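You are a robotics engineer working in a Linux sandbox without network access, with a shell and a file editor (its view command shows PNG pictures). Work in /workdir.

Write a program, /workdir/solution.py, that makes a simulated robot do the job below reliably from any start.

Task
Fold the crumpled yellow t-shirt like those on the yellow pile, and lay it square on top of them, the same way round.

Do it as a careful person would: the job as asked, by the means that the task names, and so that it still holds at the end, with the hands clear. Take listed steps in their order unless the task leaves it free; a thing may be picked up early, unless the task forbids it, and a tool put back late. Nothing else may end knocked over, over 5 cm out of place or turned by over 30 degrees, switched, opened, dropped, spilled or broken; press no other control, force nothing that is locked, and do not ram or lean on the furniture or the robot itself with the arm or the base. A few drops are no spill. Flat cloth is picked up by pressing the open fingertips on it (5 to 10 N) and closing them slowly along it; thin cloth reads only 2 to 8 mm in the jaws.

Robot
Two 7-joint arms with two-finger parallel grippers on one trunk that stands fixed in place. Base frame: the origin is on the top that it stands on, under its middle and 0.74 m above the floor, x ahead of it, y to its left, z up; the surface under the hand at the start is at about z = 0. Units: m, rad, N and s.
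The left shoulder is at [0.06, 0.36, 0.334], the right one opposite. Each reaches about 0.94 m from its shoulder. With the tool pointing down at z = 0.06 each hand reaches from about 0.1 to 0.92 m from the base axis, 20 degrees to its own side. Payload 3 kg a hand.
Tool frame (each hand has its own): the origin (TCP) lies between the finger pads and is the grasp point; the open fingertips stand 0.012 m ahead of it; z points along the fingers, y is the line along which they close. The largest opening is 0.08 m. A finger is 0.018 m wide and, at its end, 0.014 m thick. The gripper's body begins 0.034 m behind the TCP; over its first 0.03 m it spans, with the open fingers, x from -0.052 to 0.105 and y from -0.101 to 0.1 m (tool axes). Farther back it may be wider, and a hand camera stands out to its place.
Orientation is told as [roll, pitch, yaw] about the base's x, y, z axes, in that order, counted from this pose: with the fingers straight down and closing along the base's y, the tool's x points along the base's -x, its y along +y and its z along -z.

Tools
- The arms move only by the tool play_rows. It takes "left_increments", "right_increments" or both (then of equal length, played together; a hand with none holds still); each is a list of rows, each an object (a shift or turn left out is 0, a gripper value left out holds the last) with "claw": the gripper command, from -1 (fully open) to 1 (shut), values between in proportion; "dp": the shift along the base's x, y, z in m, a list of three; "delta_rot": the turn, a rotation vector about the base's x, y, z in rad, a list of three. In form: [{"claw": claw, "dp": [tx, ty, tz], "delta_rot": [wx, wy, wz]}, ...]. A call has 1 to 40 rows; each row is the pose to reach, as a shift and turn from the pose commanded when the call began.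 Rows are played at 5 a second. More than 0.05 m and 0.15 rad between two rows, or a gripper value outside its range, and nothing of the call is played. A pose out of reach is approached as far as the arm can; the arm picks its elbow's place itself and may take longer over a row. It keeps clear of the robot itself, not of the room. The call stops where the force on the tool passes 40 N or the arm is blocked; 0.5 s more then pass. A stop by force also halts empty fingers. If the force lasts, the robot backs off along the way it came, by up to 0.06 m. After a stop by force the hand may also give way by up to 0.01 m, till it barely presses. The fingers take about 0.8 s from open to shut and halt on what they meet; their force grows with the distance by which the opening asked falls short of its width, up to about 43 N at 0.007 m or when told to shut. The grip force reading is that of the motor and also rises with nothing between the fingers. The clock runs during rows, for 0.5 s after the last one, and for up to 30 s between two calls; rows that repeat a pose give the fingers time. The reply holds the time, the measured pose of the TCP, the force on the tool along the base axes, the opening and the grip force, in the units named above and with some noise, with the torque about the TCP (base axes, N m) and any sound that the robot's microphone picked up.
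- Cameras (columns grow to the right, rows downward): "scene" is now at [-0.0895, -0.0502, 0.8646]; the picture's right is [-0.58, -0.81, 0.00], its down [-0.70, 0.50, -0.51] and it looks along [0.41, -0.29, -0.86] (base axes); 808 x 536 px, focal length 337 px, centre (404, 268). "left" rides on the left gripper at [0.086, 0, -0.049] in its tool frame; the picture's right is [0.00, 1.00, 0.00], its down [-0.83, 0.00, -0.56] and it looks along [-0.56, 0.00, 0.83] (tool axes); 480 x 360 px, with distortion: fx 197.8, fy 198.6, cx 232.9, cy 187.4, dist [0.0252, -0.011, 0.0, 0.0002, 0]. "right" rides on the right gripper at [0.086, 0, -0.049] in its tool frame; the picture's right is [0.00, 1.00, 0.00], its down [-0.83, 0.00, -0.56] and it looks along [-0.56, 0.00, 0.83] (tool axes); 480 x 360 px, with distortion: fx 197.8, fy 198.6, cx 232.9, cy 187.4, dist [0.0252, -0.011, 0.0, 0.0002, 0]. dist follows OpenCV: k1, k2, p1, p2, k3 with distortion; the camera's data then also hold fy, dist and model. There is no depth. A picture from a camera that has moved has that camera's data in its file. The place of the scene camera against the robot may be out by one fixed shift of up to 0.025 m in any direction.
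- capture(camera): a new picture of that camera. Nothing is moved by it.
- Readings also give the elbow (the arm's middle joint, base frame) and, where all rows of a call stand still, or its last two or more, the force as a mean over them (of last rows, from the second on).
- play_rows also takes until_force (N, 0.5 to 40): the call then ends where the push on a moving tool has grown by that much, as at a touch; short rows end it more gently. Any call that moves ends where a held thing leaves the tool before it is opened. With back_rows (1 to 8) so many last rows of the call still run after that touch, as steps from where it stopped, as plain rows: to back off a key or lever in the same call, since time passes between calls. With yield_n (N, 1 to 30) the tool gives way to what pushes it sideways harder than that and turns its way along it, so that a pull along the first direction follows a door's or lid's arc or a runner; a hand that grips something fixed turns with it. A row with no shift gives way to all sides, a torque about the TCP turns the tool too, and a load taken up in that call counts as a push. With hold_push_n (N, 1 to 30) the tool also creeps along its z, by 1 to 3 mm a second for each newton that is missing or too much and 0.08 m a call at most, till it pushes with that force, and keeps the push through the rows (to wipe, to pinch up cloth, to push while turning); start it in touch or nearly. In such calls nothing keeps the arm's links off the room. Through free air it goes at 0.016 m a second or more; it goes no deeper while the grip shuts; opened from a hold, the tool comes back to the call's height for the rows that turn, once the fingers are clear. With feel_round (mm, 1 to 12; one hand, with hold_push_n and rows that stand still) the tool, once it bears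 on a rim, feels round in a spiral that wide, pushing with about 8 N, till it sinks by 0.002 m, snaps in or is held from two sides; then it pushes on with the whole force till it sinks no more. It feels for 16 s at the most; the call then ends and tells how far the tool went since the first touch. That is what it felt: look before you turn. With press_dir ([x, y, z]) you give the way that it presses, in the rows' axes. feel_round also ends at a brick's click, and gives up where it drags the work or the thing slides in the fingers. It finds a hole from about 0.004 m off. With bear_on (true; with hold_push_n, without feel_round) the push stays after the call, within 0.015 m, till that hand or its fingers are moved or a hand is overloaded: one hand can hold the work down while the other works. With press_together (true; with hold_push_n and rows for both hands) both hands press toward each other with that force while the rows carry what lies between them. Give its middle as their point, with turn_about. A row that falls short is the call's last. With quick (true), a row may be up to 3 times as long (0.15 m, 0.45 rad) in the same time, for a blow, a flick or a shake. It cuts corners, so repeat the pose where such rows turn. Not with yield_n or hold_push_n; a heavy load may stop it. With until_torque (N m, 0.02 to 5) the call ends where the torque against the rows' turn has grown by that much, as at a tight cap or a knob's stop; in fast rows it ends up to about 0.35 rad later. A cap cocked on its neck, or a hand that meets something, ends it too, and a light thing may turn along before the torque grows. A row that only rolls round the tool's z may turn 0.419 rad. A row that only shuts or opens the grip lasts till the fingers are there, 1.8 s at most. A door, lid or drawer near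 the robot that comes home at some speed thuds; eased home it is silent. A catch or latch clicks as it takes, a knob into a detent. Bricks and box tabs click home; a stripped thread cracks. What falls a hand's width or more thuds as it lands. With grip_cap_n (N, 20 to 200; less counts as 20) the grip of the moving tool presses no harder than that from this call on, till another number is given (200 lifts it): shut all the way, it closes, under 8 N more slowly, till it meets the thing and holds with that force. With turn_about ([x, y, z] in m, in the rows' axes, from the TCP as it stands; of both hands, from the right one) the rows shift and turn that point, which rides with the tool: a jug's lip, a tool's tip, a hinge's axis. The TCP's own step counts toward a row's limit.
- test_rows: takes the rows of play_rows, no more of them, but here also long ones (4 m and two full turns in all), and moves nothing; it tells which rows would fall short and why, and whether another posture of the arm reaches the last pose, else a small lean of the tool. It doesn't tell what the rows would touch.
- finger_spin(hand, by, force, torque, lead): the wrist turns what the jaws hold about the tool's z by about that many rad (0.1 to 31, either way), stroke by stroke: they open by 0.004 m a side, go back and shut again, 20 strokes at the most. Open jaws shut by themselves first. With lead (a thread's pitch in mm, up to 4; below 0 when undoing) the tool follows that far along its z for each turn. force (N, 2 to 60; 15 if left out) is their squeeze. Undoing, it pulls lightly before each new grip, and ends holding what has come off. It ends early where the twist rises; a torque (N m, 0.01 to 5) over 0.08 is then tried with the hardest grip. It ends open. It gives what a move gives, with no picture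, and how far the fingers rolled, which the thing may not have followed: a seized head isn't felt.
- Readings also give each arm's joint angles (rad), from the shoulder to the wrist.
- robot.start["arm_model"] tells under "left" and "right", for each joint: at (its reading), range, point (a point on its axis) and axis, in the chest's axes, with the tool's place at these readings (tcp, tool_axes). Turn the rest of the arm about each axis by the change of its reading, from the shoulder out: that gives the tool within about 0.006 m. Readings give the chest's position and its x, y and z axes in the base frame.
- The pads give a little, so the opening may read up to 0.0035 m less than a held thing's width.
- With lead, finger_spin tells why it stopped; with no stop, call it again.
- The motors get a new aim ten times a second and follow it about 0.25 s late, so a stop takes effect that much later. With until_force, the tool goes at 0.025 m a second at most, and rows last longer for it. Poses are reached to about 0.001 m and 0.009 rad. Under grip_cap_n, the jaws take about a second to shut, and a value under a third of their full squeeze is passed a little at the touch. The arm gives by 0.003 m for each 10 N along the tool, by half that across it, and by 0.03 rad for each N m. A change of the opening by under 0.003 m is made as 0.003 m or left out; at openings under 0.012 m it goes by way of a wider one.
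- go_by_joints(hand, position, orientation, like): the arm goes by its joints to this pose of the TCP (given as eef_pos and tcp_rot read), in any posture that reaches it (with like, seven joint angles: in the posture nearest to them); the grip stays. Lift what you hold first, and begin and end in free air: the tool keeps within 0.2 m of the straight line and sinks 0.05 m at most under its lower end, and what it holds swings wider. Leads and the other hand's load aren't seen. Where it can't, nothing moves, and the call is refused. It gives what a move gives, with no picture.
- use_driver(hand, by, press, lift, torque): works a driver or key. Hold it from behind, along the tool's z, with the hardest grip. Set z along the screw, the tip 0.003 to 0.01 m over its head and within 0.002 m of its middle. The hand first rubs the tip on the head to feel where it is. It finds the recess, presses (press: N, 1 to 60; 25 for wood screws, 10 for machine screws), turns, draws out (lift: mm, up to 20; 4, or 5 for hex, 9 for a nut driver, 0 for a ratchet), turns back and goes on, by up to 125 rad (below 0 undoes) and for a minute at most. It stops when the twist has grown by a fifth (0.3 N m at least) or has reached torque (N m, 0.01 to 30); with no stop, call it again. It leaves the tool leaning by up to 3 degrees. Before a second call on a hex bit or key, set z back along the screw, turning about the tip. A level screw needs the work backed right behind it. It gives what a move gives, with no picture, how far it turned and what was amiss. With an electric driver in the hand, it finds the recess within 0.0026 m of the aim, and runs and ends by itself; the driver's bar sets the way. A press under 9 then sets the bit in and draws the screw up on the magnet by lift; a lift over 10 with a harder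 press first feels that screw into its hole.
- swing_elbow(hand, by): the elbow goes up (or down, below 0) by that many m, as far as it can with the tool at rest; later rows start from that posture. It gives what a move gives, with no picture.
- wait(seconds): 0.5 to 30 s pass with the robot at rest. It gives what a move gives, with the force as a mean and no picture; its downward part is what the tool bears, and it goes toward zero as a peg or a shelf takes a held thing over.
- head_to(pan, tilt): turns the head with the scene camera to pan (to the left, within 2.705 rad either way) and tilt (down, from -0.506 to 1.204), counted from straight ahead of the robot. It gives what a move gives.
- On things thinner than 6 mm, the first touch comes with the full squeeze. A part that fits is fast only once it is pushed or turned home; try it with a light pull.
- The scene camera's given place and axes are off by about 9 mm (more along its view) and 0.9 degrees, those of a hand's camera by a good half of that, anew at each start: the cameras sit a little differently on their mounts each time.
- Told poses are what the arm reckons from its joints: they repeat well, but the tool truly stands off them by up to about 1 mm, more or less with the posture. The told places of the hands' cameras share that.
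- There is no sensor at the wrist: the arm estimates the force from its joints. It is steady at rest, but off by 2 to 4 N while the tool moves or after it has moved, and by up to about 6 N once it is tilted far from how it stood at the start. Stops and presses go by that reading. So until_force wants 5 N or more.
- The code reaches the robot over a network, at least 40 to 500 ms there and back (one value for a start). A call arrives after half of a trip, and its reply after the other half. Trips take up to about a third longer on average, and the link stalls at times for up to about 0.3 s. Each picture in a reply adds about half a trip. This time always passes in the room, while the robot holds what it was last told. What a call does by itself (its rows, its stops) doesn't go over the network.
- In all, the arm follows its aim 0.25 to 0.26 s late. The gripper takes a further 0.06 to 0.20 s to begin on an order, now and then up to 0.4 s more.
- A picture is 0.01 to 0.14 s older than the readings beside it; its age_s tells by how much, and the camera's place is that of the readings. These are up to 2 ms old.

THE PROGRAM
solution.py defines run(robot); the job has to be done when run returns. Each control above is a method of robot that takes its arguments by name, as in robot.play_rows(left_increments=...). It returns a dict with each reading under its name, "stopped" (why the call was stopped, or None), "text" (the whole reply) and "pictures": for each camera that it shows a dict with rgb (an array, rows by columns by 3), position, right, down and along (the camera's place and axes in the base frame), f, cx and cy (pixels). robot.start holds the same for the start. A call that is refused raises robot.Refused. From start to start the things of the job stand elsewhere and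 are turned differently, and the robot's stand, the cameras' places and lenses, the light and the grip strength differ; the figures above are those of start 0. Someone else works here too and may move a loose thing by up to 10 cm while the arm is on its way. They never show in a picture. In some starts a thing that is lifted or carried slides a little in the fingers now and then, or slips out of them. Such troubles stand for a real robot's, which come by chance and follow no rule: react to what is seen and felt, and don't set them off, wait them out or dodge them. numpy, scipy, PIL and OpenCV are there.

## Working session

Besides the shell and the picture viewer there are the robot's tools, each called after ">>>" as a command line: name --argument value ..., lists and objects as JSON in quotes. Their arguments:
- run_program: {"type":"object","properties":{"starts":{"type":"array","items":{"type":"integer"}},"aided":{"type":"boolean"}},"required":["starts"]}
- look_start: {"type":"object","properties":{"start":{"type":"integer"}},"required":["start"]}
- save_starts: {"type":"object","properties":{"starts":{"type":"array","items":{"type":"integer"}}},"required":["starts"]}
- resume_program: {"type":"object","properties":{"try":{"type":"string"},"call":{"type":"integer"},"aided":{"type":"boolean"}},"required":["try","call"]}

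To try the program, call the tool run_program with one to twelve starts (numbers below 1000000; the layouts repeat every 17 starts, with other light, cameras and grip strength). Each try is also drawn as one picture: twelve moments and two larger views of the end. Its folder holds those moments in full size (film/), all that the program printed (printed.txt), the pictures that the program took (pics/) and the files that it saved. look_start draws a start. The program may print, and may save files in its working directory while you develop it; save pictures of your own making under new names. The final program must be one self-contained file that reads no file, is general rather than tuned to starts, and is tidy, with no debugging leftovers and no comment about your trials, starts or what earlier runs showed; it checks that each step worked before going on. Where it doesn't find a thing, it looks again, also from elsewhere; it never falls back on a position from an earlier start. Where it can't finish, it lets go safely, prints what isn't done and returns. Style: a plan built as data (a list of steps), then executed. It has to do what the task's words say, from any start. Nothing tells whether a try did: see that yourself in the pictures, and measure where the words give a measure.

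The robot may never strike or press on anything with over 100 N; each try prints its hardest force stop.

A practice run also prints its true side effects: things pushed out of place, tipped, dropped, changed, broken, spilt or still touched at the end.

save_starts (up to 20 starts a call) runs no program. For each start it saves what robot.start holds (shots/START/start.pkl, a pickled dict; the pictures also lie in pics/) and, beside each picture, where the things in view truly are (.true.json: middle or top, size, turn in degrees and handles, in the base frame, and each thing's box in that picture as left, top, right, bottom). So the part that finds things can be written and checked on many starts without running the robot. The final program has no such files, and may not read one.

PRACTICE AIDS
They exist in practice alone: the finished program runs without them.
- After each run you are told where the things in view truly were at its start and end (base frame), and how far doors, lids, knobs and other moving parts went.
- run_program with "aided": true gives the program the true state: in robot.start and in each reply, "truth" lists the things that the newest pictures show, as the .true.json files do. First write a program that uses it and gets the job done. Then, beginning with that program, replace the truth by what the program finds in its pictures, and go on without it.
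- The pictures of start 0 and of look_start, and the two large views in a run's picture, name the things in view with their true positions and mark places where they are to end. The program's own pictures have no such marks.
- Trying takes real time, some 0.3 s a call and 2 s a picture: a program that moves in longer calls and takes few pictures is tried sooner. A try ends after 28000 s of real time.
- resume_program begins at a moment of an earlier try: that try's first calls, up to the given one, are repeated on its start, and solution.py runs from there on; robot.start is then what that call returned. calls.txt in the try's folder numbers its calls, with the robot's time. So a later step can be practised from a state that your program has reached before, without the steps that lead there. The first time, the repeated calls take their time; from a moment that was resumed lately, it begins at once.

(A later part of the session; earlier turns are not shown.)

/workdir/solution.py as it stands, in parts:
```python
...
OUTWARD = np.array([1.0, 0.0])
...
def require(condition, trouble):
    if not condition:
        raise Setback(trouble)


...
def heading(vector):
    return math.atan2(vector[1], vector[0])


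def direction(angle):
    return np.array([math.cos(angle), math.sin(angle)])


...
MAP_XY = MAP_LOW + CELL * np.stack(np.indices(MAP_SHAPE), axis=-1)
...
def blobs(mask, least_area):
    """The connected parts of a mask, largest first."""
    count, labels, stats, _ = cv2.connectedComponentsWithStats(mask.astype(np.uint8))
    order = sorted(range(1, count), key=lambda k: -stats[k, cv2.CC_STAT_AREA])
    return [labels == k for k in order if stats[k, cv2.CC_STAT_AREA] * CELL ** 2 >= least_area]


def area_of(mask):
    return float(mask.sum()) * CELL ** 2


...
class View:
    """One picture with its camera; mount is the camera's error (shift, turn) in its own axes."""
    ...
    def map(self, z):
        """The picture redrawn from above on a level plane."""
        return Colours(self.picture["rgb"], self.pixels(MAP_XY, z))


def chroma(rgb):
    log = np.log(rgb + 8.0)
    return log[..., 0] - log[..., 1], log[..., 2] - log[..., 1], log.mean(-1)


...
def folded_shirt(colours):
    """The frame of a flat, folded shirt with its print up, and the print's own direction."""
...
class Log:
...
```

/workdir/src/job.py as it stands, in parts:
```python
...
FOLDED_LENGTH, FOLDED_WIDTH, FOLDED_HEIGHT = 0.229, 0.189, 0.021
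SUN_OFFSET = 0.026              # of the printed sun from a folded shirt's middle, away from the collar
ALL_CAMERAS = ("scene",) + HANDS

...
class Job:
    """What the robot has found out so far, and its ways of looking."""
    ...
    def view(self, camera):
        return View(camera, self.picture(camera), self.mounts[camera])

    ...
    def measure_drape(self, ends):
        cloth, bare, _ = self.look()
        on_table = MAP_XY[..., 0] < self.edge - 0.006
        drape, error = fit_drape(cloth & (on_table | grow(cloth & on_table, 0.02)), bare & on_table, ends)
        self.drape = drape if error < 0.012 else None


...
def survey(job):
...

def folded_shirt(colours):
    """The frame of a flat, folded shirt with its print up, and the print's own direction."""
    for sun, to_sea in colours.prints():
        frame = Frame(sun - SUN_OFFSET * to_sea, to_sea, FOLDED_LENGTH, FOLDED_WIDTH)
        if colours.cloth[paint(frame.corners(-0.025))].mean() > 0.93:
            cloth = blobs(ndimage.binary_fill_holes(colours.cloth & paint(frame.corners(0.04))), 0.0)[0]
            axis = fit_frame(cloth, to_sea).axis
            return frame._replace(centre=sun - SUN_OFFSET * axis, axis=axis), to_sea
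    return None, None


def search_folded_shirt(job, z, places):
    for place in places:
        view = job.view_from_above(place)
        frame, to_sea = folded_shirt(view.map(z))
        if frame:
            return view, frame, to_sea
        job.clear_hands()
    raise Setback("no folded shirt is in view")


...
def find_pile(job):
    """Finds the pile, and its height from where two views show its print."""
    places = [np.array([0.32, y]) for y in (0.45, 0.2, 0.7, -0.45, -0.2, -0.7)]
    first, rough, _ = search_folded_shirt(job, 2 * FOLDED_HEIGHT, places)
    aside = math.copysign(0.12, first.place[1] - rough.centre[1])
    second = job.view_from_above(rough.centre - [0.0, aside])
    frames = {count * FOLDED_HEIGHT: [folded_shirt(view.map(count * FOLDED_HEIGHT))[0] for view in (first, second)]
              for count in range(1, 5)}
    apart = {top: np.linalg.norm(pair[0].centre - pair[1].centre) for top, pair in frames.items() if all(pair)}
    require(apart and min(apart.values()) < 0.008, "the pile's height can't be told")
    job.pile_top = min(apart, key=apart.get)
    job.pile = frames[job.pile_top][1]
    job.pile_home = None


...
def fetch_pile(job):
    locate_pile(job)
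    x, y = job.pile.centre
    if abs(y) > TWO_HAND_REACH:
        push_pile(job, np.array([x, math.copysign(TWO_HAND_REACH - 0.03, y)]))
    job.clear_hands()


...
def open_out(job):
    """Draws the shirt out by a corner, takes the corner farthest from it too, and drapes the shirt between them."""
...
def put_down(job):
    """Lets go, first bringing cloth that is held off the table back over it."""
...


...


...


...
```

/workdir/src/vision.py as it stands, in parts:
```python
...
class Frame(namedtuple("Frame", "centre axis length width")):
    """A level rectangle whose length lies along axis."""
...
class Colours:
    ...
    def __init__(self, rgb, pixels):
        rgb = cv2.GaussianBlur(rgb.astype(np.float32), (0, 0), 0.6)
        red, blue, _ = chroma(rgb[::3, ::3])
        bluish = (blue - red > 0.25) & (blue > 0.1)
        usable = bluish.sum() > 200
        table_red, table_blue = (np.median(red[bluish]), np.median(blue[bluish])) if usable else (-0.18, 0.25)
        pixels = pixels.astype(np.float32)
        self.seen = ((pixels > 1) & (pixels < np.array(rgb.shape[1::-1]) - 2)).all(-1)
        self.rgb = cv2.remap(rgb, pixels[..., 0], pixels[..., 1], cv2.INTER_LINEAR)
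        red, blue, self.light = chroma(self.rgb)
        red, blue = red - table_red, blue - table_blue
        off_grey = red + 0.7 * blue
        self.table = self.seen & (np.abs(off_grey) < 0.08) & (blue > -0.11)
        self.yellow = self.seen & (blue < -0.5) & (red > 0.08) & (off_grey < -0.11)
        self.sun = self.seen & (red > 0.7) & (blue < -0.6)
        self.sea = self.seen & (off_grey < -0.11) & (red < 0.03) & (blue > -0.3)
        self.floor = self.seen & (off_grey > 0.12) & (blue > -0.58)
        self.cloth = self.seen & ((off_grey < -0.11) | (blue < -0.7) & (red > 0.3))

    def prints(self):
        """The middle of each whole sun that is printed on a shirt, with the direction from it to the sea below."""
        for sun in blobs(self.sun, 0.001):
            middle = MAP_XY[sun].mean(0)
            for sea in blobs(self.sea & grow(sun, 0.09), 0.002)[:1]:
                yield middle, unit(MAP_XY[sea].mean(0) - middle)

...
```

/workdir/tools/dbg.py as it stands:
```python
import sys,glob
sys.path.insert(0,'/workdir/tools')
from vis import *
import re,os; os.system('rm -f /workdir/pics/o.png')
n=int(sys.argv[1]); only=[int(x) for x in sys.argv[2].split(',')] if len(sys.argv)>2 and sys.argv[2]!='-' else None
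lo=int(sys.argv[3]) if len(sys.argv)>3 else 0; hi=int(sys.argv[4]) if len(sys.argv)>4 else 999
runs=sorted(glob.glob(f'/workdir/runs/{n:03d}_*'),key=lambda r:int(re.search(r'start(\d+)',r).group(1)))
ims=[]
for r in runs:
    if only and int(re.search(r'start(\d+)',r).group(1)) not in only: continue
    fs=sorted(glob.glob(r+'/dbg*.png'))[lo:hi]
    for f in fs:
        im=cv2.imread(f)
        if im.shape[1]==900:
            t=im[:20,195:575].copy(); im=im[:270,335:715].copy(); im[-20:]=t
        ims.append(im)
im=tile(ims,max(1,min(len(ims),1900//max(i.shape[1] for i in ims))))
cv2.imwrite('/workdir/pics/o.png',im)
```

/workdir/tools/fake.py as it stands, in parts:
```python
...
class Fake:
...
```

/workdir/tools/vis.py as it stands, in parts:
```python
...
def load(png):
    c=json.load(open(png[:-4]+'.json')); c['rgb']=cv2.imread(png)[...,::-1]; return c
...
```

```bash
    arms.to({hand: pose.at(max(pose.z, 0.16)) for hand, pose in arms.goal.items()}).play()
    job.clear_hands()


# ---------------------------------------------------------------- folding

FOLD_LINE = 0.094               # of each side fold from the shirt's middle
CREASE_DEPTH = 0.30             # with the first fold this far inside the table's edge, the other sleeve juts over it
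HEM_GRIP, SHOULDER_GRIP = 0.408, 0.035
LAID_HEIGHT = 0.014
OVERHANG = 0.045


def fold_line_grips(job):
    """Two points of the draped shirt, at its hem and shoulder, that lie free and on or near a side fold's line."""
    drape, choices = job.drape, []
    for side in (1.0, -1.0):
        for hem_side in (FOLD_LINE, 0.115, 0.14):
            points = np.array([[HEM_GRIP, side * hem_side], [SHOULDER_GRIP, side * FOLD_LINE]])
            from_crease = drape.in_crease(points)[:, 1]
            xy = drape.on_table(points)
            margins = outside_cut(drape.in_cut(xy, -np.sign(from_crease[1])))
            free = (margins > 0.012) & (from_crease * np.sign(from_crease[1]) > 0.04)
            corner_at_crease = hem_side > 0.13 and abs(from_crease[0]) < 0.035
            if free[1] and (free[0] or corner_at_crease):
                choices.append((hem_side - 0.1 * margins.min(), xy, free[0]))
    require(choices, "the shirt doesn't lie open at a fold line")
    _, xy, hem_free = min(choices, key=lambda choice: choice[0])
    if not hem_free:
        outline, blunt = free_tips(job)
        tip = outline[(np.linalg.norm(outline - xy[0], axis=1) + 0.3 * blunt).argmin()]
        xy[0] = tip - 0.012 * tip_axis(job.sight.cloth, tip)
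    return xy[np.argsort(-xy[:, 1])]


def first_fold(job):
    """How far the crease lies from the shirt's middle at the hem and at the shoulder, and how much it bows."""
    drape = job.drape
    start, along = drape.values[3:5], drape.cut_axes[0]
    ends = np.array([start + along * (down - start[0]) / along[0] for down in (HEM_GRIP, SHOULDER_GRIP)])
    out = drape.table_axes[1]
    crease = [edge_near(job.sight.cloth, xy, -out) @ out for xy in np.linspace(*drape.on_table(ends), 9)[1:-1]]
    return ends[:, 1] * np.sign(start[1]), float(np.ptp(crease))


def first_fold_is_good(job):
    if not job.drape or area_of(job.sight.printed) > 0.0003 or abs(job.drape.cut_axes[0, 0]) < 0.98:
        return False
    offsets, bow = first_fold(job)
    overhang = outline_of(job.sight.cloth)[:, 0].max() - job.edge
    return np.abs(offsets - FOLD_LINE).max() < 0.016 and bow < 0.012 and overhang > 0.012


def fold_first_side(job):
    """Drapes the shirt by the ends of a side fold's line, turning it over each time, till it lies true and face down."""
    require(job.drape, "the shirt doesn't lie flat")
    job.measure_drape([job.drape.values[:2] + way * 0.19 * job.drape.table_axes[0] for way in (1, -1)]) if job.sight is None else None
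    for turn in range(6):
        require(job.drape, "the shirt doesn't lie flat")
        xy = fold_line_grips(job)
        along = unit(xy[0] - xy[1])
        slack = 0.014 if abs(job.drape.cut_axes[0, 0]) > 0.99 else 0.028
        pinch(job, {hand: pinch_pose(hand, point, across(along), INWARD_YAW[hand] + heading(along) - math.pi / 2)
                    for hand, point in zip(HANDS, xy)})
        spread(job, np.linalg.norm(xy[0] - xy[1]) + slack)
        if first_fold_is_good(job):
            return
    raise Setback("the first fold doesn't come out straight")


def fold_second_side(job):
    """Turns the far side over by its hem corner and its sleeve, which juts over the table's edge."""
    arms, cloth, drape = job.arms, job.sight.cloth, job.drape
    out, side = drape.table_axes[1], -np.sign(drape.values[4])
    corner, armpit = drape.on_table(np.array([[0.40, side * 0.132], [0.13, side * 0.132]]))
    to_hem = np.array([0.0, np.sign(corner[1] - armpit[1])])
    hem_hand = hand_at(to_hem[1])
    sleeve_hand = OTHER[hem_hand]
    hem = edge_near(cloth, edge_near(cloth, corner + 0.02 * to_hem, to_hem) + 0.02 * (out - to_hem), out)
    outline = outline_of(cloth)
    sleeve = np.array([outline[:, 0].max(), outline[outline[:, 0] > outline[:, 0].max() - 0.008, 1].mean()])
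    radii = {hand: (point - edge_near(cloth, np.array([drape.values[0], y]), -out)) @ out - FOLDED_WIDTH
             for hand, point, y in ((hem_hand, hem, hem[1]), (sleeve_hand, sleeve, armpit[1]))}
    clip = Pose((job.edge + 0.017, sleeve[1]), 0.007, INWARD_YAW[sleeve_hand], -1.0 * OUTWARD)
    arms.to({sleeve_hand: clip.shifted(0.033 * OUTWARD, 0.113)}, speed=0.5, opening={sleeve_hand: 0.05})
    arms.to({sleeve_hand: clip.shifted(0.028 * OUTWARD, 0.005)}).rest(0.2).to({sleeve_hand: clip}, speed=0.1).rest(0.2).go()
    require(arms.shut([sleeve_hand], 0.0), "the fingers missed the sleeve")
    pinch(job, {hem_hand: pinch_pose(hem_hand, hem - 0.006 * out, out, 0.7 * INWARD_YAW[hem_hand])})
    start = dict(arms.goal)
    for share in np.linspace(0.0, 1.0, 9)[1:]:
        poses = {}
        for hand, point, short in ((hem_hand, hem, 0.008), (sleeve_hand, sleeve, 0.02)):
            hinge = point - radii[hand] * out
            radius = (1 - share) * ((start[hand].xy - hinge) @ out) + share * (radii[hand] - short)
            z = (1 - share) * start[hand].z + share * 0.026 + 0.85 * radius * math.sin(math.pi * share)
            lean = max(0.0, 1 - 2 * share) * start[hand].lean + max(0.0, 2 * share - 1) * 0.3 * out
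            poses[hand] = Pose(hinge + radius * math.cos(math.pi * share) * out, z, start[hand].yaw, lean)
        arms.to(poses, speed=0.12)
    job.drape, job.frame = None, Frame(None, to_hem, None, None)
    arms.rest(0.2).go()
    arms.rest(0.2, dict.fromkeys(HANDS, 0.03))
    arms.to({hand: Pose(pose.xy - 0.02 * out, 0.10, pose.yaw) for hand, pose in arms.goal.items()}, speed=0.2)
    job.clear_hands()


def check_folded(job, length, z):
    require(job.frame, "the shirt has come unfolded")
    frame, jutting, missing = job.measure(job.frame.axis, z)
    require(abs(frame.length - length) < 0.022 and abs(frame.width - FOLDED_WIDTH) < 0.018, "the folded shirt is the wrong size")
    require(jutting < 0.014 and missing < 0.035, "the folded shirt isn't square")


def check_strip(job):
    check_folded(job, 0.415, 0.007)


def check_bundle(job):
    check_folded(job, FOLDED_LENGTH - 0.005, 0.012)


def drag(job, moves):
    """Slides the folded shirt over the table under open fingertips; moves holds each hand's first and last pose."""
    arms = job.arms
    arms.to({hand: first.at(0.09) for hand, (first, _) in moves.items()}, speed=0.5, opening=dict.fromkeys(moves, 0.08))
    arms.to({hand: first.at(0.035) for hand, (first, _) in moves.items()}, speed=0.2).rest(0.4).go()
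    job.confirm_unmoved()
    arms.to({hand: first.at(0.008) for hand, (first, _) in moves.items()}, speed=0.05).play(until_force=5)
    turn = max(abs(last.yaw - first.yaw) for first, last in moves.values())
    arms.to({hand: last.at(arms.goal[hand].z) for hand, (_, last) in moves.items()}, speed=0.1, rows=math.ceil(turn / 0.09) + 1)
    arms.rest(0.2).to({hand: last.at(0.12) for hand, (_, last) in moves.items()}, speed=0.3)
    job.clear_hands()


def shift_strip(job):
    """Slides the strip outward where it lies too near the robot for a hand to pass along it."""
    strip = job.frame
    shift = (0.29 - strip.centre[0]) * OUTWARD
    if shift[0] > 0.02:
        places = {hand: strip.centre + [0.0, 0.125 * SIDE[hand]] for hand in HANDS}
        drag(job, {hand: (Pose(xy, 0.0, 0.0), Pose(xy + shift, 0.0, 0.0)) for hand, xy in places.items()})
        check_strip(job)


def end_of(job):
    """The middle of the folded shirt's forward end, and half its width there."""
    frame, cloth, aside = job.frame, job.sight.cloth, across(job.frame.axis)
    sides = [edge_near(cloth, frame.point(frame.length / 2 - 0.03, way * 0.09), way * aside) for way in (1, -1)]
    middle, half = (sides[0] + sides[1]) / 2, (sides[0] - sides[1]) @ aside / 2
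    corners = [edge_near(cloth, middle + way * (half - 0.02) * aside + 0.02 * frame.axis, frame.axis) for way in (1, -1)]
    return middle + frame.axis * ((np.mean(corners, axis=0) - middle) @ frame.axis), half


def fold_hem(job):
    """Takes the strip by both corners of the hem and lays them on its shoulders."""
    arms, to_hem = job.arms, job.frame.axis
    hem, half = end_of(job)
    out = across(to_hem) * np.sign(across(to_hem)[0])
    outer = hand_at(to_hem[1])

    def in_line(middle, z, half, lean=0.0):
        return {outer: Pose(middle + half * out, z, heading(out), lean * to_hem - 0.6 * out),
                OTHER[outer]: Pose(middle - half * out, z, heading(out), lean * to_hem)}

    hem, over = hem - 0.008 * to_hem, in_line(hem - 0.008 * to_hem, 0.12, half - 0.016)
    arms.to({outer: over[outer].shifted(0.05 * out + 0.04 * to_hem, 0.02)}, speed=0.5)
    pinch(job, over, tips_z=0.002)
    half, height, top = half - 0.013, job.frame.length / 2 - 0.025, hem - 0.06 * to_hem
    arms.to(in_line(hem + 0.03 * to_hem, 0.12, half), speed=0.15).to(in_line(hem + 0.045 * to_hem, height + 0.025, half), speed=0.15)
    arms.to(in_line(top, height, half), speed=0.15).rest(0.4).go(HANDS)
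    cloth = job.look((outer,), 0.005).cloth
    shoulders = [edge_near(cloth, top - 0.21 * to_hem + way * 0.05 * out, -to_hem, 0.09) for way in (1, -1)]
    reach = (top - np.mean(shoulders, axis=0)) @ to_hem - 0.04
    for angle in np.linspace(0.0, math.pi / 2, 6)[1:]:
        arms.to(in_line(top - reach * math.sin(angle) * to_hem, 0.04 + (height - 0.04) * math.cos(angle), half,
                        0.45 * math.sin(angle)), speed=0.12)
    arms.rest(0.2).go()
    job.frame = job.frame._replace(axis=-to_hem)
    arms.rest(0.4, dict.fromkeys(HANDS, 0.03)).by(HANDS, -0.035 * to_hem, 0.005, speed=0.1).by(HANDS, z=0.075, speed=0.3)
    arms.to({outer: Pose((0.45, 0.12 * SIDE[outer]), 0.2, -0.5 * SIDE[outer])}, speed=0.4)
    job.clear_hands()


# ---------------------------------------------------------------- laying it on the pile

def slide_to_edge(job):
    """Turns and slides the folded shirt till its open end juts straight over the table's edge."""
    for _ in range(4):
        bundle = job.frame
        turn, goal = heading(bundle.axis), np.array([job.edge + OVERHANG - bundle.length / 2, 0.0])
        if abs(turn) < 0.05 and abs(goal[0] - bundle.centre[0]) < 0.008 and abs(bundle.centre[1]) < 0.03:
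            return
        hand = "left" if turn < 0 else "right"
        job.frame = bundle._replace(axis=OUTWARD)
        drag(job, {hand: (Pose(bundle.centre, 0.0, turn), Pose(goal, 0.0, 0.0))})
        check_bundle(job)
    raise Setback("the folded shirt doesn't slide into place")


def abreast(middle, axis, z, half, pitch=0.0):
    """Both hands side by side and closing along axis, their wrists leaning apart as far as each arm needs."""
    poses = {}
    for hand in HANDS:
        position = np.append(middle + SIDE[hand] * half * across(axis), z)
        choices = [Pose.of(position, Rotation.from_rotvec([0.0, 0.0, heading(axis)])
                           * Rotation.from_euler("zxy", [INWARD_YAW[hand], -SIDE[hand] * splay, pitch]), INWARD_YAW[hand])
                   for splay in np.arange(0.3, 0.95, 0.02)]
        poses[hand] = choices[easiest(hand, position, np.array([pose.lean for pose in choices]))]
    return poses


def lay_on_pile(job):
    """Takes the open end by both corners, hangs the fold on the pile's far edge and lays the rest down toward the robot."""
    arms, pile, top = job.arms, job.pile, job.pile_top
    check_bundle(job)
    bundle, (end, half) = job.frame, end_of(job)
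    half -= 0.018
    grip = end - bundle.axis * (end[0] - job.edge - 0.016 - half * abs(bundle.axis[1])) / bundle.axis[0]
    require(0.015 < (end - grip) @ bundle.axis < 0.045, "the folded shirt doesn't jut over the edge as it should")
    hang = (grip - bundle.point(-bundle.length / 2)) @ bundle.axis
    arms.to(abreast(grip + 0.02 * OUTWARD, bundle.axis, 0.14, half + 0.04, 1.0), speed=0.5, opening=dict.fromkeys(HANDS, 0.07))
    arms.to(abreast(grip + 0.045 * OUTWARD, bundle.axis, 0.025, half, 1.0)).rest(0.2)
    arms.to(abreast(grip, bundle.axis, 0.011, half, 1.0), speed=0.1).rest(0.2).go()
    require(arms.shut(HANDS, 0.07), "the fingers missed the folded shirt")
    half, height = half + 0.002, top + hang + 0.035
    start, finish = pile.point(FOLDED_LENGTH / 2 + 0.012), pile.point(-0.04)
    arms.to(abreast(grip - 0.02 * OUTWARD, bundle.axis, 0.08, half, 0.9), speed=0.15)
    arms.to(abreast(grip - 0.08 * OUTWARD, bundle.axis, height, half, 0.2), speed=0.15).rest(0.2)
    arms.to(abreast(np.array([0.46, 0.4 * start[1]]), pile.axis, height, half), speed=0.2)
    arms.to(abreast(start + 0.005 * pile.axis, pile.axis, height, half), speed=0.2).rest(1.0).go(HANDS)
    for share in np.linspace(0.0, 1.0, 5):
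        arms.to(abreast(start + share * (finish - start), pile.axis, top + (1 - share) * (hang + 0.008) + share * 0.06, half), speed=0.1)
    arms.rest(0.2).play()
    require(all(arms.holds(hand) and arms.goal[hand].z < top + 0.085 for hand in HANDS), "the shirt couldn't be laid down")
    job.on_pile, job.frame = True, None
    arms.rest(1.0, dict.fromkeys(HANDS, 0.07))
    arms.to({hand: pose.shifted((0.0, 0.05 * SIDE[hand]), 0.03) for hand, pose in arms.goal.items()}, speed=0.15).play()
    arms.by(HANDS, 0.05 * OUTWARD, 0.08, speed=0.3).to({OTHER[job.near]: resting(OTHER[job.near])}, speed=0.5).go()


def smooth_collar(job):
    """Strokes the collar end flat with the open fingertips."""
    arms, hand, pile = job.arms, job.near, job.pile
    for aside in (0.025, -0.025):
        stroke = Pose(pile.point(-0.015, aside), job.pile_top + 0.036, heading(pile.axis), -0.8 * pile.axis)
        arms.to({hand: stroke.shifted(0.015 * pile.axis, 0.045)}, speed=0.4, opening={hand: 0.08}).to({hand: stroke}, speed=0.15).go()
        arms.by([hand], -0.1 * pile.axis, speed=0.08).play()
        arms.by([hand], z=0.045, speed=0.15)


def check_pile(job):
    pile = job.pile
    view, laid, to_sea = search_folded_shirt(job, job.pile_top + LAID_HEIGHT, round_pile(job))
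    cloth = blobs(view.map(job.pile_top).cloth & paint(pile.corners(0.1)), 0.0)[0]
    offset = np.abs([(laid.centre - pile.centre) @ way for way in (pile.axis, across(pile.axis))])
    turn = abs(wrap(heading(to_sea) - heading(job.pile_print)))
    jutting = pile.outside(outline_of(cloth)).max()
    require(offset.max() < 0.025 and turn < 0.16 and jutting < 0.028, "the shirt doesn't lie square on the pile")


def retire(job):
    job.clear_hands()


# ---------------------------------------------------------------- the plan

# After a setback the plan goes on from one of the step's fallbacks, taking them in turn.
Step = namedtuple("Step", "name action fallbacks")

PLAN = [
    Step("survey the table", survey, [survey]),
    Step("find the pile", find_pile, [find_pile, survey]),
    Step("make room beside the pile", make_room, [make_room]),
    Step("open the shirt out", open_out, [open_out]),
    Step("fold in the first side", fold_first_side, [open_out]),
    Step("fold in the second side", fold_second_side, [open_out]),
    Step("check the side folds", check_strip, [open_out]),
    Step("give the hands room along the strip", shift_strip, [check_strip, open_out]),
    Step("fold the hem up to the shoulders", fold_hem, [check_strip, open_out]),
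    Step("check the folded shirt", check_bundle, [open_out]),
    Step("slide it to the table's edge", slide_to_edge, [check_bundle, open_out]),
    Step("bring the pile within reach of both hands", fetch_pile, [fetch_pile]),
    Step("lay the shirt on the pile", lay_on_pile, [check_bundle, open_out]),
    Step("smooth the collar", smooth_collar, [smooth_collar, check_pile]),
    Step("check the pile", check_pile, [open_out]),
]
WIND_UP = [
    Step("put the pile back in its place", return_pile, [return_pile]),
    Step("clear the hands", retire, [retire]),
]


def execute(job, plan, patience):
    """Runs a plan, bearing with that many setbacks; returns the names of the steps that aren't done."""
    actions, setbacks, index = [step.action for step in plan], Counter(), 0
    troubles = (Setback, job.robot.Refused)
    while index < len(plan):
        step = plan[index]
        try:
            step.action(job)
            index += 1
        except troubles as trouble:
            print("Couldn't %s: %s" % (step.name, trouble))
            try:
                put_down(job)
            except troubles as trouble:
                print("Couldn't clear the hands: %s" % trouble)
            if sum(setbacks.values()) >= patience:
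                break
            index = actions.index(step.fallbacks[setbacks[step.name] % len(step.fallbacks)])
            setbacks[step.name] += 1
    return [step.name for step in plan[index:]]


def run(robot):
    job = Job(robot)
    undone = execute(job, PLAN, patience=14) + execute(job, WIND_UP, patience=3)
    print("Not done: " + "; ".join(undone) if undone else "The shirt lies folded on the pile.")
E
cat > src/dev.py <<'E'


# ================================================================ DEVELOPMENT WRAPPER (not part of the final build)
import os, re, pickle, time, traceback, functools
START = int(re.search(r'start(\d+)', os.getcwd()).group(1)) if 'start' in os.getcwd() else -1
np.set_printoptions(precision=4, suppress=True)
def log(*a):
    with open('log.txt', 'a') as f: print(*a, file=f)
_print = print
def print(*a): _print(*a); log('!!', *a)
class Log:
    def __init__(self, robot):
        self._r = robot; self.start = robot.start; self.Refused = robot.Refused; self.t0 = time.time(); self.n = 0; self.last = 0; self.clock = 0
    def __getattr__(self, name):
        f = getattr(self._r, name)
        def g(**kw):
            try: res = f(**kw)
            except self.Refused as e:
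                self.n += 1; log(f'#{self.n} {name} REFUSED {e}'); raise
            self.n += 1
            if name != 'capture': self.last = self.n; self.clock = res.get('clock')
            s = f"#{self.n} {name} {kw.get('camera','')} real {time.time()-self.t0:.0f} clock {res.get('clock')} {res.get('stopped') or ''}"
            if 'clock' in res:
                for h in HANDS:
                    if name != 'play_rows' or h + '_increments' in kw:
                        s += f"\n      {h[0]} {res[h+'_eef_pos']} {res[h+'_tcp_rot']} F{res[h+'_ft_force']} w{res[h+'_width']} g{res[h+'_gripper_force']}"
                        s += f"\n        q{h[0]} {res[h+'_joint angles']}"
                extra = [l for l in res['text'].split('\n') if not l.startswith(('left', 'right', 'chest', 'clock', 'head'))]
                if extra: s += '\n      ' + str(extra)
            log(s)
            return res
        return g
D = dict(n=0, rgb=None, im=None, step='', first=None)
def _cell(p): return ((np.asarray(p) - MAP_LOW) / CELL)[..., ::-1]
def _save():
    im = D['im'][::-1, ::-1].copy(); c = int(899 - _cell([0, D['y']])[0]); c = int(np.clip(c, 170, 730))
    im = im[20:290, c-170:c+170].copy()
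    cv2.putText(im, f"{START}/{D['n']} {D['step']}", (2, 12), 0, .42, (0, 255, 255)); cv2.putText(im, D['text'], (2, 264), 0, .42, (0, 255, 255))
    cv2.imwrite(f"dbg{D['n']:02d}.png", im)
def draw(rgb, mask=None, y=0.0):
    D['im'] = np.clip(rgb, 0, 255).astype(np.uint8)[..., ::-1].copy(); D['n'] += 1; D['text'] = ''; D['y'] = y
    if mask is not None: D['im'][grow(mask, CELL) & ~mask] = (255, 0, 255)
    _save()
def mark(pts=(), lines=(), text=''):
    for l in lines: cv2.polylines(D['im'], [np.round(_cell(l)).astype(np.int32)], True, (0, 255, 0), 1)
    for p in pts: cv2.circle(D['im'], tuple(int(v) for v in _cell(p)), 2, (0, 0, 255), -1)
    D['text'] += text + ' '; _save()
    if text: log('  >', text)
def after(owner, name):
    def deco(hook):
        f = owner[name] if isinstance(owner, dict) else getattr(owner, name)
        @functools.wraps(f)
        def g(*a, **k):
            r = f(*a, **k); hook(r, *a, **k); return r
        owner.__setitem__(name, g) if isinstance(owner, dict) else setattr(owner, name, g)
    return deco
G = globals()
@after(View, 'map')
def _(r, *a):
    D['rgb'] = r.rgb
    if D['first'] is None: D['first'] = r.rgb
_look = Job.look
def look(self, *a, **k):
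    D['first'] = None; r = _look(self, *a, **k); draw(D['first'], r.cloth, float(MAP_XY[r.cloth][:, 1].mean())); return r
Job.look = look
@after(G, 'fit_drape')
def _(r, *a):
    if r[0] is not None: mark(lines=[r[0].on_table(along_outline(CUT, 0.01))], text=f'e{r[1]:.4f}')
@after(G, 'first_fold')
def _(r, job): mark(text=f'{r[0].round(3)} bow {r[1]:.3f} oh {outline_of(job.sight.cloth)[:, 0].max() - job.edge:.3f}')
@after(Job, 'measure')
def _(r, *a): mark(lines=[r[0].corners()], text=f'{r[0].length:.3f}x{r[0].width:.3f} +{r[1]:.3f} -{r[2]:.3f} {math.degrees(heading(r[0].axis)):.1f}'); log('   centre', r[0].centre)
@after(G, 'calibrate')
def _(r, *a): log('  > agreeing', r[1])
@after(G, 'search_folded_shirt')
def _(r, job, z, places):
    draw(D['rgb'], None, r[1].centre[1]); mark(lines=[(job.pile or r[1]).corners() if job.on_pile else r[1].corners()], text=f'{r[1].centre.round(3)} {math.degrees(heading(r[1].axis)):.1f} sea {math.degrees(heading(r[2])):.1f}')
_pinch = pinch
def pinch(job, poses, *a, **k):
    mark([p.xy for p in poses.values()]); return _pinch(job, poses, *a, **k)
def _wrap(step):
    def action(job):
        D['step'] = step.action.__name__; log(f'== {step.action.__name__} after call {job.robot.last} clock {job.robot.clock}')
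        pickle.dump(({k: v for k, v in job.__dict__.items() if k not in ('robot', 'arms', 'sight', 'drape', 'pile', 'frame')},
                     {k: getattr(job, k) and tuple(getattr(job, k)) for k in ('sight', 'pile', 'frame')}, job.drape and job.drape.values, job.edge), open(f'job_{job.robot.last:03d}_{D["step"]}.pkl', 'wb'))
        if job.mounts: pickle.dump(job.mounts, open('mounts.pkl', 'wb'))
        if D['step'] in STOP_AT: raise SystemExit
        step.action(job)
    return action
def load_job(robot, path):
    job = Job(Log(robot)); plain, tuples, drape, job.arms.table_edge = pickle.load(open('/workdir/runs/' + path, 'rb')); job.__dict__.update(plain)
    for k, c in (('sight', Sight), ('pile', Frame), ('frame', Frame)): setattr(job, k, tuples[k] and c(*tuples[k]))
    job.drape = None if drape is None else Drape(drape); draw(np.zeros(MAP_SHAPE + (3,)))
    return job
def wrapped(plan, first=None):
    w = {s.action: _wrap(s) for s in plan}; steps = [Step(s.name, w[s.action], [w[f] for f in s.fallbacks]) for s in plan]
    if first: steps.insert(0, Step('jump', lambda job: require(False, 'jump'), [w[G[first]]]))
    return steps
RESUME, STOP_AT, PATIENCE = None, (), 4
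def run(robot):
    try:
        if RESUME:
            job = load_job(robot, RESUME); first = re.search(r'job_\d+_(\w+)\.pkl', RESUME).group(1); pd = G['put_down']
            G['put_down'] = lambda job: G.__setitem__('put_down', pd)
        else: job, first = Job(Log(robot)), None
        undone = execute(job, wrapped(PLAN, first), PATIENCE) + execute(job, wrapped(WIND_UP), 3)
        print('undone', undone)
    except SystemExit: pass
    except Exception: log(traceback.format_exc()); raise
E
echo "" > src/exp.py
cat > build.sh <<'E'
cd /workdir && cat src/motion.py src/vision.py src/shirt.py src/job.py > solution.py
[ "$1" = final ] || cat src/dev.py src/exp.py >> solution.py
E
sh build.sh && python3 -c "import solution" && ls runs/011_start16/pics | head -30
```

```text
000_left.json
000_left.png
000_right.json
000_right.png
000_scene.json
000_scene.png
003_left.json
003_left.png
004_right.json
004_right.png
007_scene.json
007_scene.png
008_left.json
008_left.png
009_right.json
009_right.png
010_scene.json
010_scene.png
011_left.json
011_left.png
012_right.json
012_right.png
017_scene.json
017_scene.png
018_left.json
018_left.png
023_scene.json
023_scene.png
026_scene.json
026_scene.png
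```

```bash
cd /workdir && cat > tools/t_pile.py <<'E'
import sys,glob,pickle,os; sys.path.insert(0,'/workdir/tools'); sys.path.insert(0,'/workdir')
from vis import load
os.chdir('/tmp')
from solution import *
PY={0:.205,2:.605,3:.505,6:.505,15:.555,16:.655,5:.455,7:.455,12:.455,14:.455}
for r in sorted(glob.glob('/workdir/runs/0*')):
    if not os.path.exists(r+'/mounts.pkl') or not os.path.exists(r+'/pics/003_left.png'): continue
    n=int(r.split('start')[1]); m=pickle.load(open(r+'/mounts.pkl','rb'))
    v=View('left',load(r+'/pics/003_left.png'),m['left']); c=v.map(0.042)
    f,t=folded_shirt(c)
    print(r[-12:], v.place.round(2), f and ((f.centre-[0.305 if n else .255,PY.get(n,.355)]).round(4), round(math.degrees(heading(f.axis)),1), round(math.degrees(heading(t)),1)), [round(area_of(b),4) for b in blobs(c.sun,0.0003)], [round(area_of(b),4) for b in blobs(c.sea,0.001)])
E
python3 tools/t_pile.py
```

```text
/007_start10 [0.39 0.42 0.39] (array([ 0.0016, -0.0004]), 1.3, 1.8) [0.0015] [0.0052]Traceback (most recent call last):
  File "/workdir/tools/t_pile.py", line 11, in <module>
    print(r[-12:], v.place.round(2), f and ((f.centre-[0.305 if n else .255,PY.get(n,.355)]).round(4), round(math.degrees(heading(f.axis)),1), round(math.degrees(heading(t)),1)), [round(area_of(b),4) for b in blobs(c.sun,0.0003)], [round(area_of(b),4) for b in blobs(c.sea,0.001)])
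    ~~~~~^^^^^^^^^^^^^^^^^^^^^^^^^^^^^^^^^^^^^^^^^^^^^^^^^^^^^^^^^^^^^^^^^^^^^^^^^^^^^^^^^^^^^^^^^^^^^^^^^^^^^^^^^^^^^^^^^^^^^^^^^^^^^^^^^^^^^^^^^^^^^^^^^^^^^^^^^^^^^^^^^^^^^^^^^^^^^^^^^^^^^^^^^^^^^^^^^^^^^^^^^^^^^^^^^^^^^^^^^^^^^^^^^^^^^^^^^^^^^^^^^^^^^^^^^^^^^^^^^^^^^^^^^^^^^^^^
  File "/workdir/solution.py", line 1217, in print
    def print(*a): _print(*a); log('!!', *a)
                               ~~~^^^^^^^^^^
  File "/workdir/solution.py", line 1215, in log
    with open('log.txt', 'a') as f: print(*a, file=f)
                                    ~~~~~^^^^^^^^^^^^
TypeError: print() got an unexpected keyword argument 'file'
```

```bash
cd /workdir && sed -i "s/with open('log.txt', 'a') as f: print(\*a, file=f)/with open('log.txt', 'a') as f: _print(*a, file=f)/" src/dev.py && sh build.sh && python3 tools/t_pile.py
```

```text
/007_start10 [0.39 0.42 0.39] (array([ 0.0016, -0.0004]), 1.3, 1.8) [0.0015] [0.0052]
/007_start12 [0.39 0.42 0.4 ] (array([ 0.0008, -0.0031]), 1.2, 4.0) [0.0016] [0.0051]
/007_start16 [0.39 0.42 0.38] (array([ 0.0024, -0.0078]), 1.1, 7.0) [0.0015] [0.005]
s/007_start4 [0.39 0.42 0.38] (array([-0.0001, -0.0003]), 1.7, 1.9) [0.0016] [0.0052]
s/007_start5 [0.39 0.42 0.37] (array([ 0.0011, -0.0025]), 1.3, 3.4) [0.0015] [0.0052]
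s/007_start9 [0.39 0.43 0.39] (array([-0.0002, -0.0015]), 1.3, 2.4) [0.001] [0.0051]
s/008_start0 [0.38 0.43 0.38] (array([0.001 , 0.0034]), 0.1, -1.6) [0.0016] [0.0051, 0.0019]
/008_start10 [0.38 0.42 0.39] (array([ 0.0011, -0.0005]), 1.3, 1.6) [0.0016] [0.0052]
/008_start16 [0.39 0.42 0.38] (array([ 0.0022, -0.0069]), 0.8, 7.3) [0.0015] [0.0051]
s/008_start4 [0.39 0.42 0.38] (array([-0.0009, -0.0003]), 1.6, 1.8) [0.0016] [0.0052]
s/008_start5 [0.39 0.42 0.37] (array([ 0.0016, -0.0026]), 1.1, 3.5) [0.0016] [0.0053]
s/008_start9 [0.39 0.43 0.39] (array([-0.0002, -0.0012]), 1.4, 2.1) [0.001] [0.0051]
s/010_start0 [0.38 0.43 0.38] (array([0.0015, 0.0035]), 0.3, -1.6) [0.0016] [0.0051, 0.0019]
/010_start10 [0.38 0.42 0.39] (array([ 0.0013, -0.0004]), 1.5, 1.8) [0.0015] [0.0052]
/010_start16 [0.39 0.42 0.38] (array([ 0.0025, -0.0074]), 0.9, 6.8) [0.0015] [0.005]
s/010_start4 [0.39 0.42 0.38] (array([-0.0005,  0.0001]), 1.5, 1.5) [0.0016] [0.0052]
s/010_start5 [0.39 0.42 0.37] (array([ 0.0011, -0.0026]), 1.4, 3.5) [0.0015] [0.0052]
s/010_start9 [0.39 0.43 0.39] (array([-0.0001, -0.0013]), 1.3, 2.1) [0.001] [0.0051]
/011_start10 [0.38 0.42 0.39] (array([ 0.0014, -0.0005]), 1.6, 1.9) [0.0016] [0.0052]
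/011_start16 [0.39 0.42 0.38] (array([ 0.0026, -0.0074]), 0.9, 7.5) [0.0015] [0.005]
s/011_start3 [0.38 0.42 0.4 ] (array([-0.0013, -0.0042]), 1.0, 5.0) [0.0016] [0.005]
s/011_start4 [0.39 0.42 0.38] (array([-0.0003, -0.0002]), 1.5, 1.7) [0.0016] [0.0052]
s/011_start5 [0.39 0.42 0.37] (array([ 0.0012, -0.0026]), 1.3, 3.4) [0.0015] [0.0052]
s/011_start9 [0.39 0.43 0.39] (array([-0.0001, -0.0015]), 1.5, 1.8) [0.001] [0.0051]
```

```bash
cd /workdir && cat > tools/t_sun.py <<'E'
import sys,glob,pickle,os; sys.path.insert(0,'/workdir/tools'); sys.path.insert(0,'/workdir')
from vis import load
os.chdir('/tmp')
from solution import *
PY={0:.205,2:.605,3:.505,6:.505,15:.555,16:.655,5:.455,7:.455,12:.455,14:.455}
seen=set()
for r in sorted(glob.glob('/workdir/runs/0*'))[::-1]:
    n=int(r.split('start')[1])
    fs=sorted(glob.glob(r+'/pics/00[1-9]_left.png'))
    if n in seen or not fs or int(r.split('/')[-1][:3])<6: continue
    seen.add(n)
    v=View('left',load(fs[0])); c=v.map(0.035)
    red,blue,l=chroma(c.rgb); red=red-np.median(red[c.table]); blue=blue-np.median(blue[c.table])
    try: s=blobs(c.sun,0.0002)[0]
    except IndexError: print(n,'none'); continue
    ctr=MAP_XY[s].mean(0); d=np.linalg.norm(MAP_XY-ctr,axis=-1)
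    ins=d<0.016; out=(d>0.03)&(d<0.07)&(MAP_XY[...,0]<ctr[0]+0.01)
    print(n,r[-12:],'sun',np.percentile(red[ins],[5,50]).round(2),np.percentile(blue[ins],[50,95]).round(2),c.rgb[ins].mean(0).round(),'yellow',np.percentile(red[out],[5,50,99]).round(2),np.percentile(blue[out],[50,95]).round(2),c.rgb[out].mean(0).round())
E
python3 tools/t_sun.py
```

```text
9 s/011_start9 sun [0.7  0.72] [-0.82 -0.81] [255. 135.  68.] yellow [0.15 0.19 0.31] [-1.08 -1.06] [254. 232.  91.]
5 s/011_start5 sun [0.89 0.9 ] [-0.79 -0.77] [234. 116.  65.] yellow [0.32 0.33 0.38] [-1.05 -1.03] [222. 200.  87.]
4 s/011_start4 sun [0.93 0.94] [-0.82 -0.8 ] [212.  96.  51.] yellow [0.33 0.33 0.38] [-1.09 -1.06] [196. 170.  68.]
3 s/011_start3 sun [0.92 0.93] [-0.85 -0.82] [227.  93.  41.] yellow [0.32 0.33 0.35] [-1.12 -1.09] [209. 163.  55.]
16 /011_start16 sun [0.9  0.92] [-0.78 -0.76] [206.  92.  51.] yellow [0.33 0.33 0.37] [-1.07 -1.04] [190. 158.  65.]
10 /011_start10 sun [0.89 0.91] [-0.83 -0.81] [237. 106.  51.] yellow [0.31 0.32 0.35] [-1.09 -1.06] [223. 185.  69.]
0 s/010_start0 sun [0.88 0.9 ] [-0.81 -0.79] [218.  98.  49.] yellow [0.31 0.32 0.36] [-1.06 -1.03] [208. 172.  68.]
12 /007_start12 sun [0.92 0.93] [-0.85 -0.82] [208.  91.  42.] yellow [0.32 0.33 0.35] [-1.11 -1.07] [195. 162.  59.]
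2 s/006_start2 sun [0.91 0.92] [-0.8  -0.78] [218.  98.  54.] yellow [0.33 0.33 0.37] [-1.08 -1.05] [201. 169.  69.]
15 /006_start15 sun [0.87 0.89] [-0.82 -0.81] [255. 120.  61.] yellow [0.31 0.33 0.36] [-1.08 -1.06] [245. 208.  82.]
11 /006_start11 sun [0.94 0.96] [-0.82 -0.81] [178.  89.  48.] yellow [0.34 0.34 0.37] [-1.11 -1.08] [164. 158.  64.]
1 s/006_start1 sun [0.89 0.9 ] [-0.81 -0.8 ] [250. 112.  58.] yellow [0.31 0.32 0.36] [-1.07 -1.05] [236. 194.  78.]
```

```bash
cd /workdir && python3 - <<'E'
p='src/vision.py'; s=open(p).read()
s=s.replace('''self.yellow = self.seen & (blue < -0.5) & (red > 0.08) & (off_grey < -0.11)''','''self.yellow = self.seen & (blue < -0.5) & ((red > 0.08) | (self.rgb[..., 0] > 245)) & (off_grey < -0.11)''')
s=s.replace('''self.sun = self.seen & (red > 0.7) & (blue < -0.6)''','''self.sun = self.seen & (red > 0.45) & (blue < -0.62) & (red + blue > -0.33)''')
s=s.replace("blobs(self.sun, 0.001)","blobs(self.sun, 0.0008)")
open(p,'w').write(s)
p='src/job.py'; s=open(p).read()
s=s.replace('''ALL_CAMERAS =''','''SUN_DIP = 0.008                 # of the sun below the shirt's highest part
ALL_CAMERAS =''')
s=s.replace('''def folded_shirt(colours):
    """The frame of a flat, folded shirt with its print up, and the print's own direction."""
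''','''def folded_shirt(view, top):
    """The frame of a flat, folded shirt with its print up, and the print's own direction."""
    colours = view.map(top - SUN_DIP)
''')
s=s.replace('''def search_folded_shirt(job, z, places):''','''def search_folded_shirt(job, top, places):''').replace("folded_shirt(view.map(z))","folded_shirt(view, top)")
s=s.replace("folded_shirt(view.map(count * FOLDED_HEIGHT))[0]","folded_shirt(view, count * FOLDED_HEIGHT)[0]")
s=s.replace('''    job.measure_drape([job.drape.values[:2] + way * 0.19 * job.drape.table_axes[0] for way in (1, -1)]) if job.sight is None else None
''','').replace('''    require(job.drape, "the shirt doesn't lie flat")
    for turn in range(6):''','''    for _ in range(6):''')
s=s.replace('''    aside = math.copysign(0.12, first.place[1] - rough.centre[1])''','''    aside = math.copysign(0.1, first.place[1] - rough.centre[1]) if abs(first.place[1] - rough.centre[1]) < 0.12 else 0.0''')
open(p,'w').write(s)
E
sed -i 's/f,t=folded_shirt(c)/f,t=folded_shirt(v,0.042)/' tools/t_pile.py; sh build.sh; python3 tools/t_pile.py | tail -9
cat > tools/dry.py <<'E'
# kinematic dry run of single steps with canned pictures
import sys,os,pickle; sys.path.insert(0,'/workdir/tools'); sys.path.insert(0,'/workdir')
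from fake import *
os.makedirs('/tmp/dry_start16',exist_ok=True); os.chdir('/tmp/dry_start16'); os.system('rm -f *')
import solution as S
from solution import *
R_='/workdir/runs/'
f=Fake(R_+'011_start16'); job=Job(Log(f))
def feed(**k):
    for c,l in k.items(): f.pics[c]=[R_+x for x in l]
survey(job); print('edge',job.edge)
job.pile=Frame(np.array([.305,.655]),OUTWARD,.229,.189); job.pile_top=.042
P='011_start16/pics/'
Job.confirm_unmoved=lambda s:None
feed(scene=[P+'010_scene.png',P+'017_scene.png',P+'026_scene.png'],left=[P+'011_left.png',P+'018_left.png'],right=[P+'012_right.png'])
import glob; print(sorted(os.path.basename(x) for x in glob.glob(R_+P+'*scene.png')))
open_out(job); print(job.drape.values)
feed(scene=[P+os.path.basename(x) for x in sorted(glob.glob(R_+P+'*scene.png'))][int(sys.argv[1]):])
job.measure_drape([np.array([.2,.186]),np.array([.2,-.186])]); print(fold_line_grips(job))
print(sorted(os.path.basename(x) for x in glob.glob(R_+'016_start16/pics/*scene.png')), sorted(os.path.basename(x) for x in glob.glob(R_+'025_start16/pics/*.png')))
E
python3 tools/dry.py 5
```

```text
s/010_start4 [0.39 0.42 0.38] (array([-0.0017, -0.0014]), 1.6, 1.6) [0.0017, 0.0015, 0.0005, 0.0005] [0.0052]
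s/010_start5 [0.39 0.42 0.37] (array([-0.0001, -0.0016]), 1.2, 3.0) [0.0017, 0.0012] [0.0052]
s/010_start9 [0.39 0.43 0.39] (array([-0.0007, -0.0026]), 1.6, 0.9) [0.0039, 0.0015, 0.0008, 0.0005] [0.0051]
/011_start10 [0.38 0.42 0.39] (array([ 0.0005, -0.0019]), 1.5, 1.8) [0.0026, 0.0017, 0.0009, 0.0006, 0.0005] [0.0052]
/011_start16 [0.39 0.42 0.38] (array([ 0.0015, -0.0016]), 0.7, 7.3) [0.0017] [0.005]
s/011_start3 [0.38 0.42 0.4 ] (array([-0.0018, -0.0022]), 1.2, 4.8) [0.0017, 0.0013] [0.005]
s/011_start4 [0.39 0.42 0.38] (array([-0.0018, -0.0014]), 1.4, 1.4) [0.0017, 0.0016, 0.0004] [0.0052]
s/011_start5 [0.39 0.42 0.37] (array([-0.0001, -0.0016]), 1.2, 3.0) [0.0017, 0.001] [0.0052]
s/011_start9 [0.39 0.43 0.39] (array([-0.0007, -0.0026]), 1.4, 1.1) [0.0039, 0.0015, 0.0008, 0.0005] [0.0051]
edge 0.504
['000_scene.png', '007_scene.png', '010_scene.png', '017_scene.png', '023_scene.png', '026_scene.png', '030_scene.png', '035_scene.png', '038_scene.png', '042_scene.png', '047_scene.png', '050_scene.png', '054_scene.png']
[ 0.1614  0.     -1.5934  0.1957 -0.1026  2.8223]
[[ 0.4183  0.1341]
 [ 0.2923 -0.2169]]
['045_scene.png', '055_scene.png', '058_scene.png', '063_scene.png', '067_scene.png', '071_scene.png'] ['058_scene.png', '063_scene.png', '064_left.png', '065_right.png', '067_scene.png', '068_left.png', '069_right.png', '070_left.png', '072_scene.png', '073_left.png', '074_right.png', '077_scene.png', '082_left.png', '087_left.png', '090_scene.png', '092_scene.png', '093_left.png', '094_right.png', '096_scene.png', '097_left.png', '098_right.png', '100_scene.png', '101_left.png', '102_right.png', '104_scene.png', '105_left.png', '106_right.png', '108_scene.png', '109_left.png', '110_right.png', '112_scene.png', '113_left.png', '114_right.png', '118_left.png']
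```

```bash
cd /workdir && sed -i 's/(red > 0.45) \& (blue < -0.62)/(red > 0.45) \& (blue < -0.7)/' src/vision.py && sh build.sh && python3 tools/t_pile.py | tail -5 && cat >> tools/dry.py <<'E'
feed(scene=['016_start16/pics/045_scene.png','016_start16/pics/055_scene.png'])
job.measure_drape([np.array([.2,.186]),np.array([.2,-.186])]); print(first_fold_is_good(job))
fold_second_side(job); check_strip(job); shift_strip(job)
feed(scene=['025_start16/pics/077_scene.png','025_start16/pics/090_scene.png'],left=['025_start16/pics/070_left.png'])
fold_hem(job); check_bundle(job); slide_to_edge(job)
l=sorted(glob.glob(R_+'031_start16/pics/*_left.png')); print([os.path.basename(x) for x in l])
feed(left=[x[len(R_):] for x in l[:2]]+[l[1][len(R_):]])
fetch_pile(job); lay_on_pile(job); smooth_collar(job)
feed(left=['034_start16/pics/162_left.png'])
try: check_pile(job)
except Setback as e: print(e)
put_down(job)
E
python3 tools/dry.py 5; grep "  >" /tmp/dry_start16/log.txt; mkdir -p runs/999_start16; cp /tmp/dry_start16/dbg* runs/999_start16/; python3 tools/dbg.py 999; rm -r runs/999_start16
```

```text
/011_start16 [0.39 0.42 0.38] (array([ 0.0006, -0.0016]), 0.7, 7.2) [0.0016] [0.005]
s/011_start3 [0.38 0.42 0.4 ] (array([-0.0023, -0.0022]), 1.2, 4.8) [0.0017] [0.005]
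s/011_start4 [0.39 0.42 0.38] (array([-0.0022, -0.0015]), 1.4, 1.5) [0.0017] [0.0052]
s/011_start5 [0.39 0.42 0.37] (array([-0.0007, -0.0015]), 1.2, 2.9) [0.0017] [0.0052]
s/011_start9 [0.39 0.43 0.39] (array([-0.0011, -0.0027]), 1.4, 1.2) [0.0014] [0.0051]
edge 0.504
['000_scene.png', '007_scene.png', '010_scene.png', '017_scene.png', '023_scene.png', '026_scene.png', '030_scene.png', '035_scene.png', '038_scene.png', '042_scene.png', '047_scene.png', '050_scene.png', '054_scene.png']
[ 0.1614  0.     -1.5934  0.1957 -0.1026  2.8223]
[[ 0.4183  0.1341]
 [ 0.2923 -0.2169]]
['045_scene.png', '055_scene.png', '058_scene.png', '063_scene.png', '067_scene.png', '071_scene.png'] ['058_scene.png', '063_scene.png', '064_left.png', '065_right.png', '067_scene.png', '068_left.png', '069_right.png', '070_left.png', '072_scene.png', '073_left.png', '074_right.png', '077_scene.png', '082_left.png', '087_left.png', '090_scene.png', '092_scene.png', '093_left.png', '094_right.png', '096_scene.png', '097_left.png', '098_right.png', '100_scene.png', '101_left.png', '102_right.png', '104_scene.png', '105_left.png', '106_right.png', '108_scene.png', '109_left.png', '110_right.png', '112_scene.png', '113_left.png', '114_right.png', '118_left.png']
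False
  > agreeing 548
  > e0.0084
  > e0.0085
  > e0.0043
  > [0.095 0.078] bow 0.005 oh 0.024
  > 0.412x0.187 +0.005 -0.010 89.2
  > 0.212x0.193 +0.005 -0.018 -94.0
  > 0.197x0.189 +0.015 -0.019 0.2Traceback (most recent call last):
  File "/workdir/tools/dry.py", line 25, in <module>
    fold_hem(job); check_bundle(job); slide_to_edge(job)
                                      ~~~~~~~~~~~~~^^^^^
  File "/workdir/solution.py", line 1085, in slide_to_edge
    check_bundle(job)
    ~~~~~~~~~~~~^^^^^
  File "/workdir/solution.py", line 1008, in check_bundle
    check_folded(job, FOLDED_LENGTH - 0.005, 0.012)
    ~~~~~~~~~~~~^^^^^^^^^^^^^^^^^^^^^^^^^^^^^^^^^^^
  File "/workdir/solution.py", line 999, in check_folded
    require(abs(frame.length - length) < 0.022 and abs(frame.width - FOLDED_WIDTH) < 0.018, "the folded shirt is the wrong size")
    ~~~~~~~^^^^^^^^^^^^^^^^^^^^^^^^^^^^^^^^^^^^^^^^^^^^^^^^^^^^^^^^^^^^^^^^^^^^^^^^^^^^^^^^^^^^^^^^^^^^^^^^^^^^^^^^^^^^^^^^^^^^^^
  File "/workdir/solution.py", line 23, in require
    raise Setback(trouble)
solution.Setback: the folded shirt is the wrong size
```

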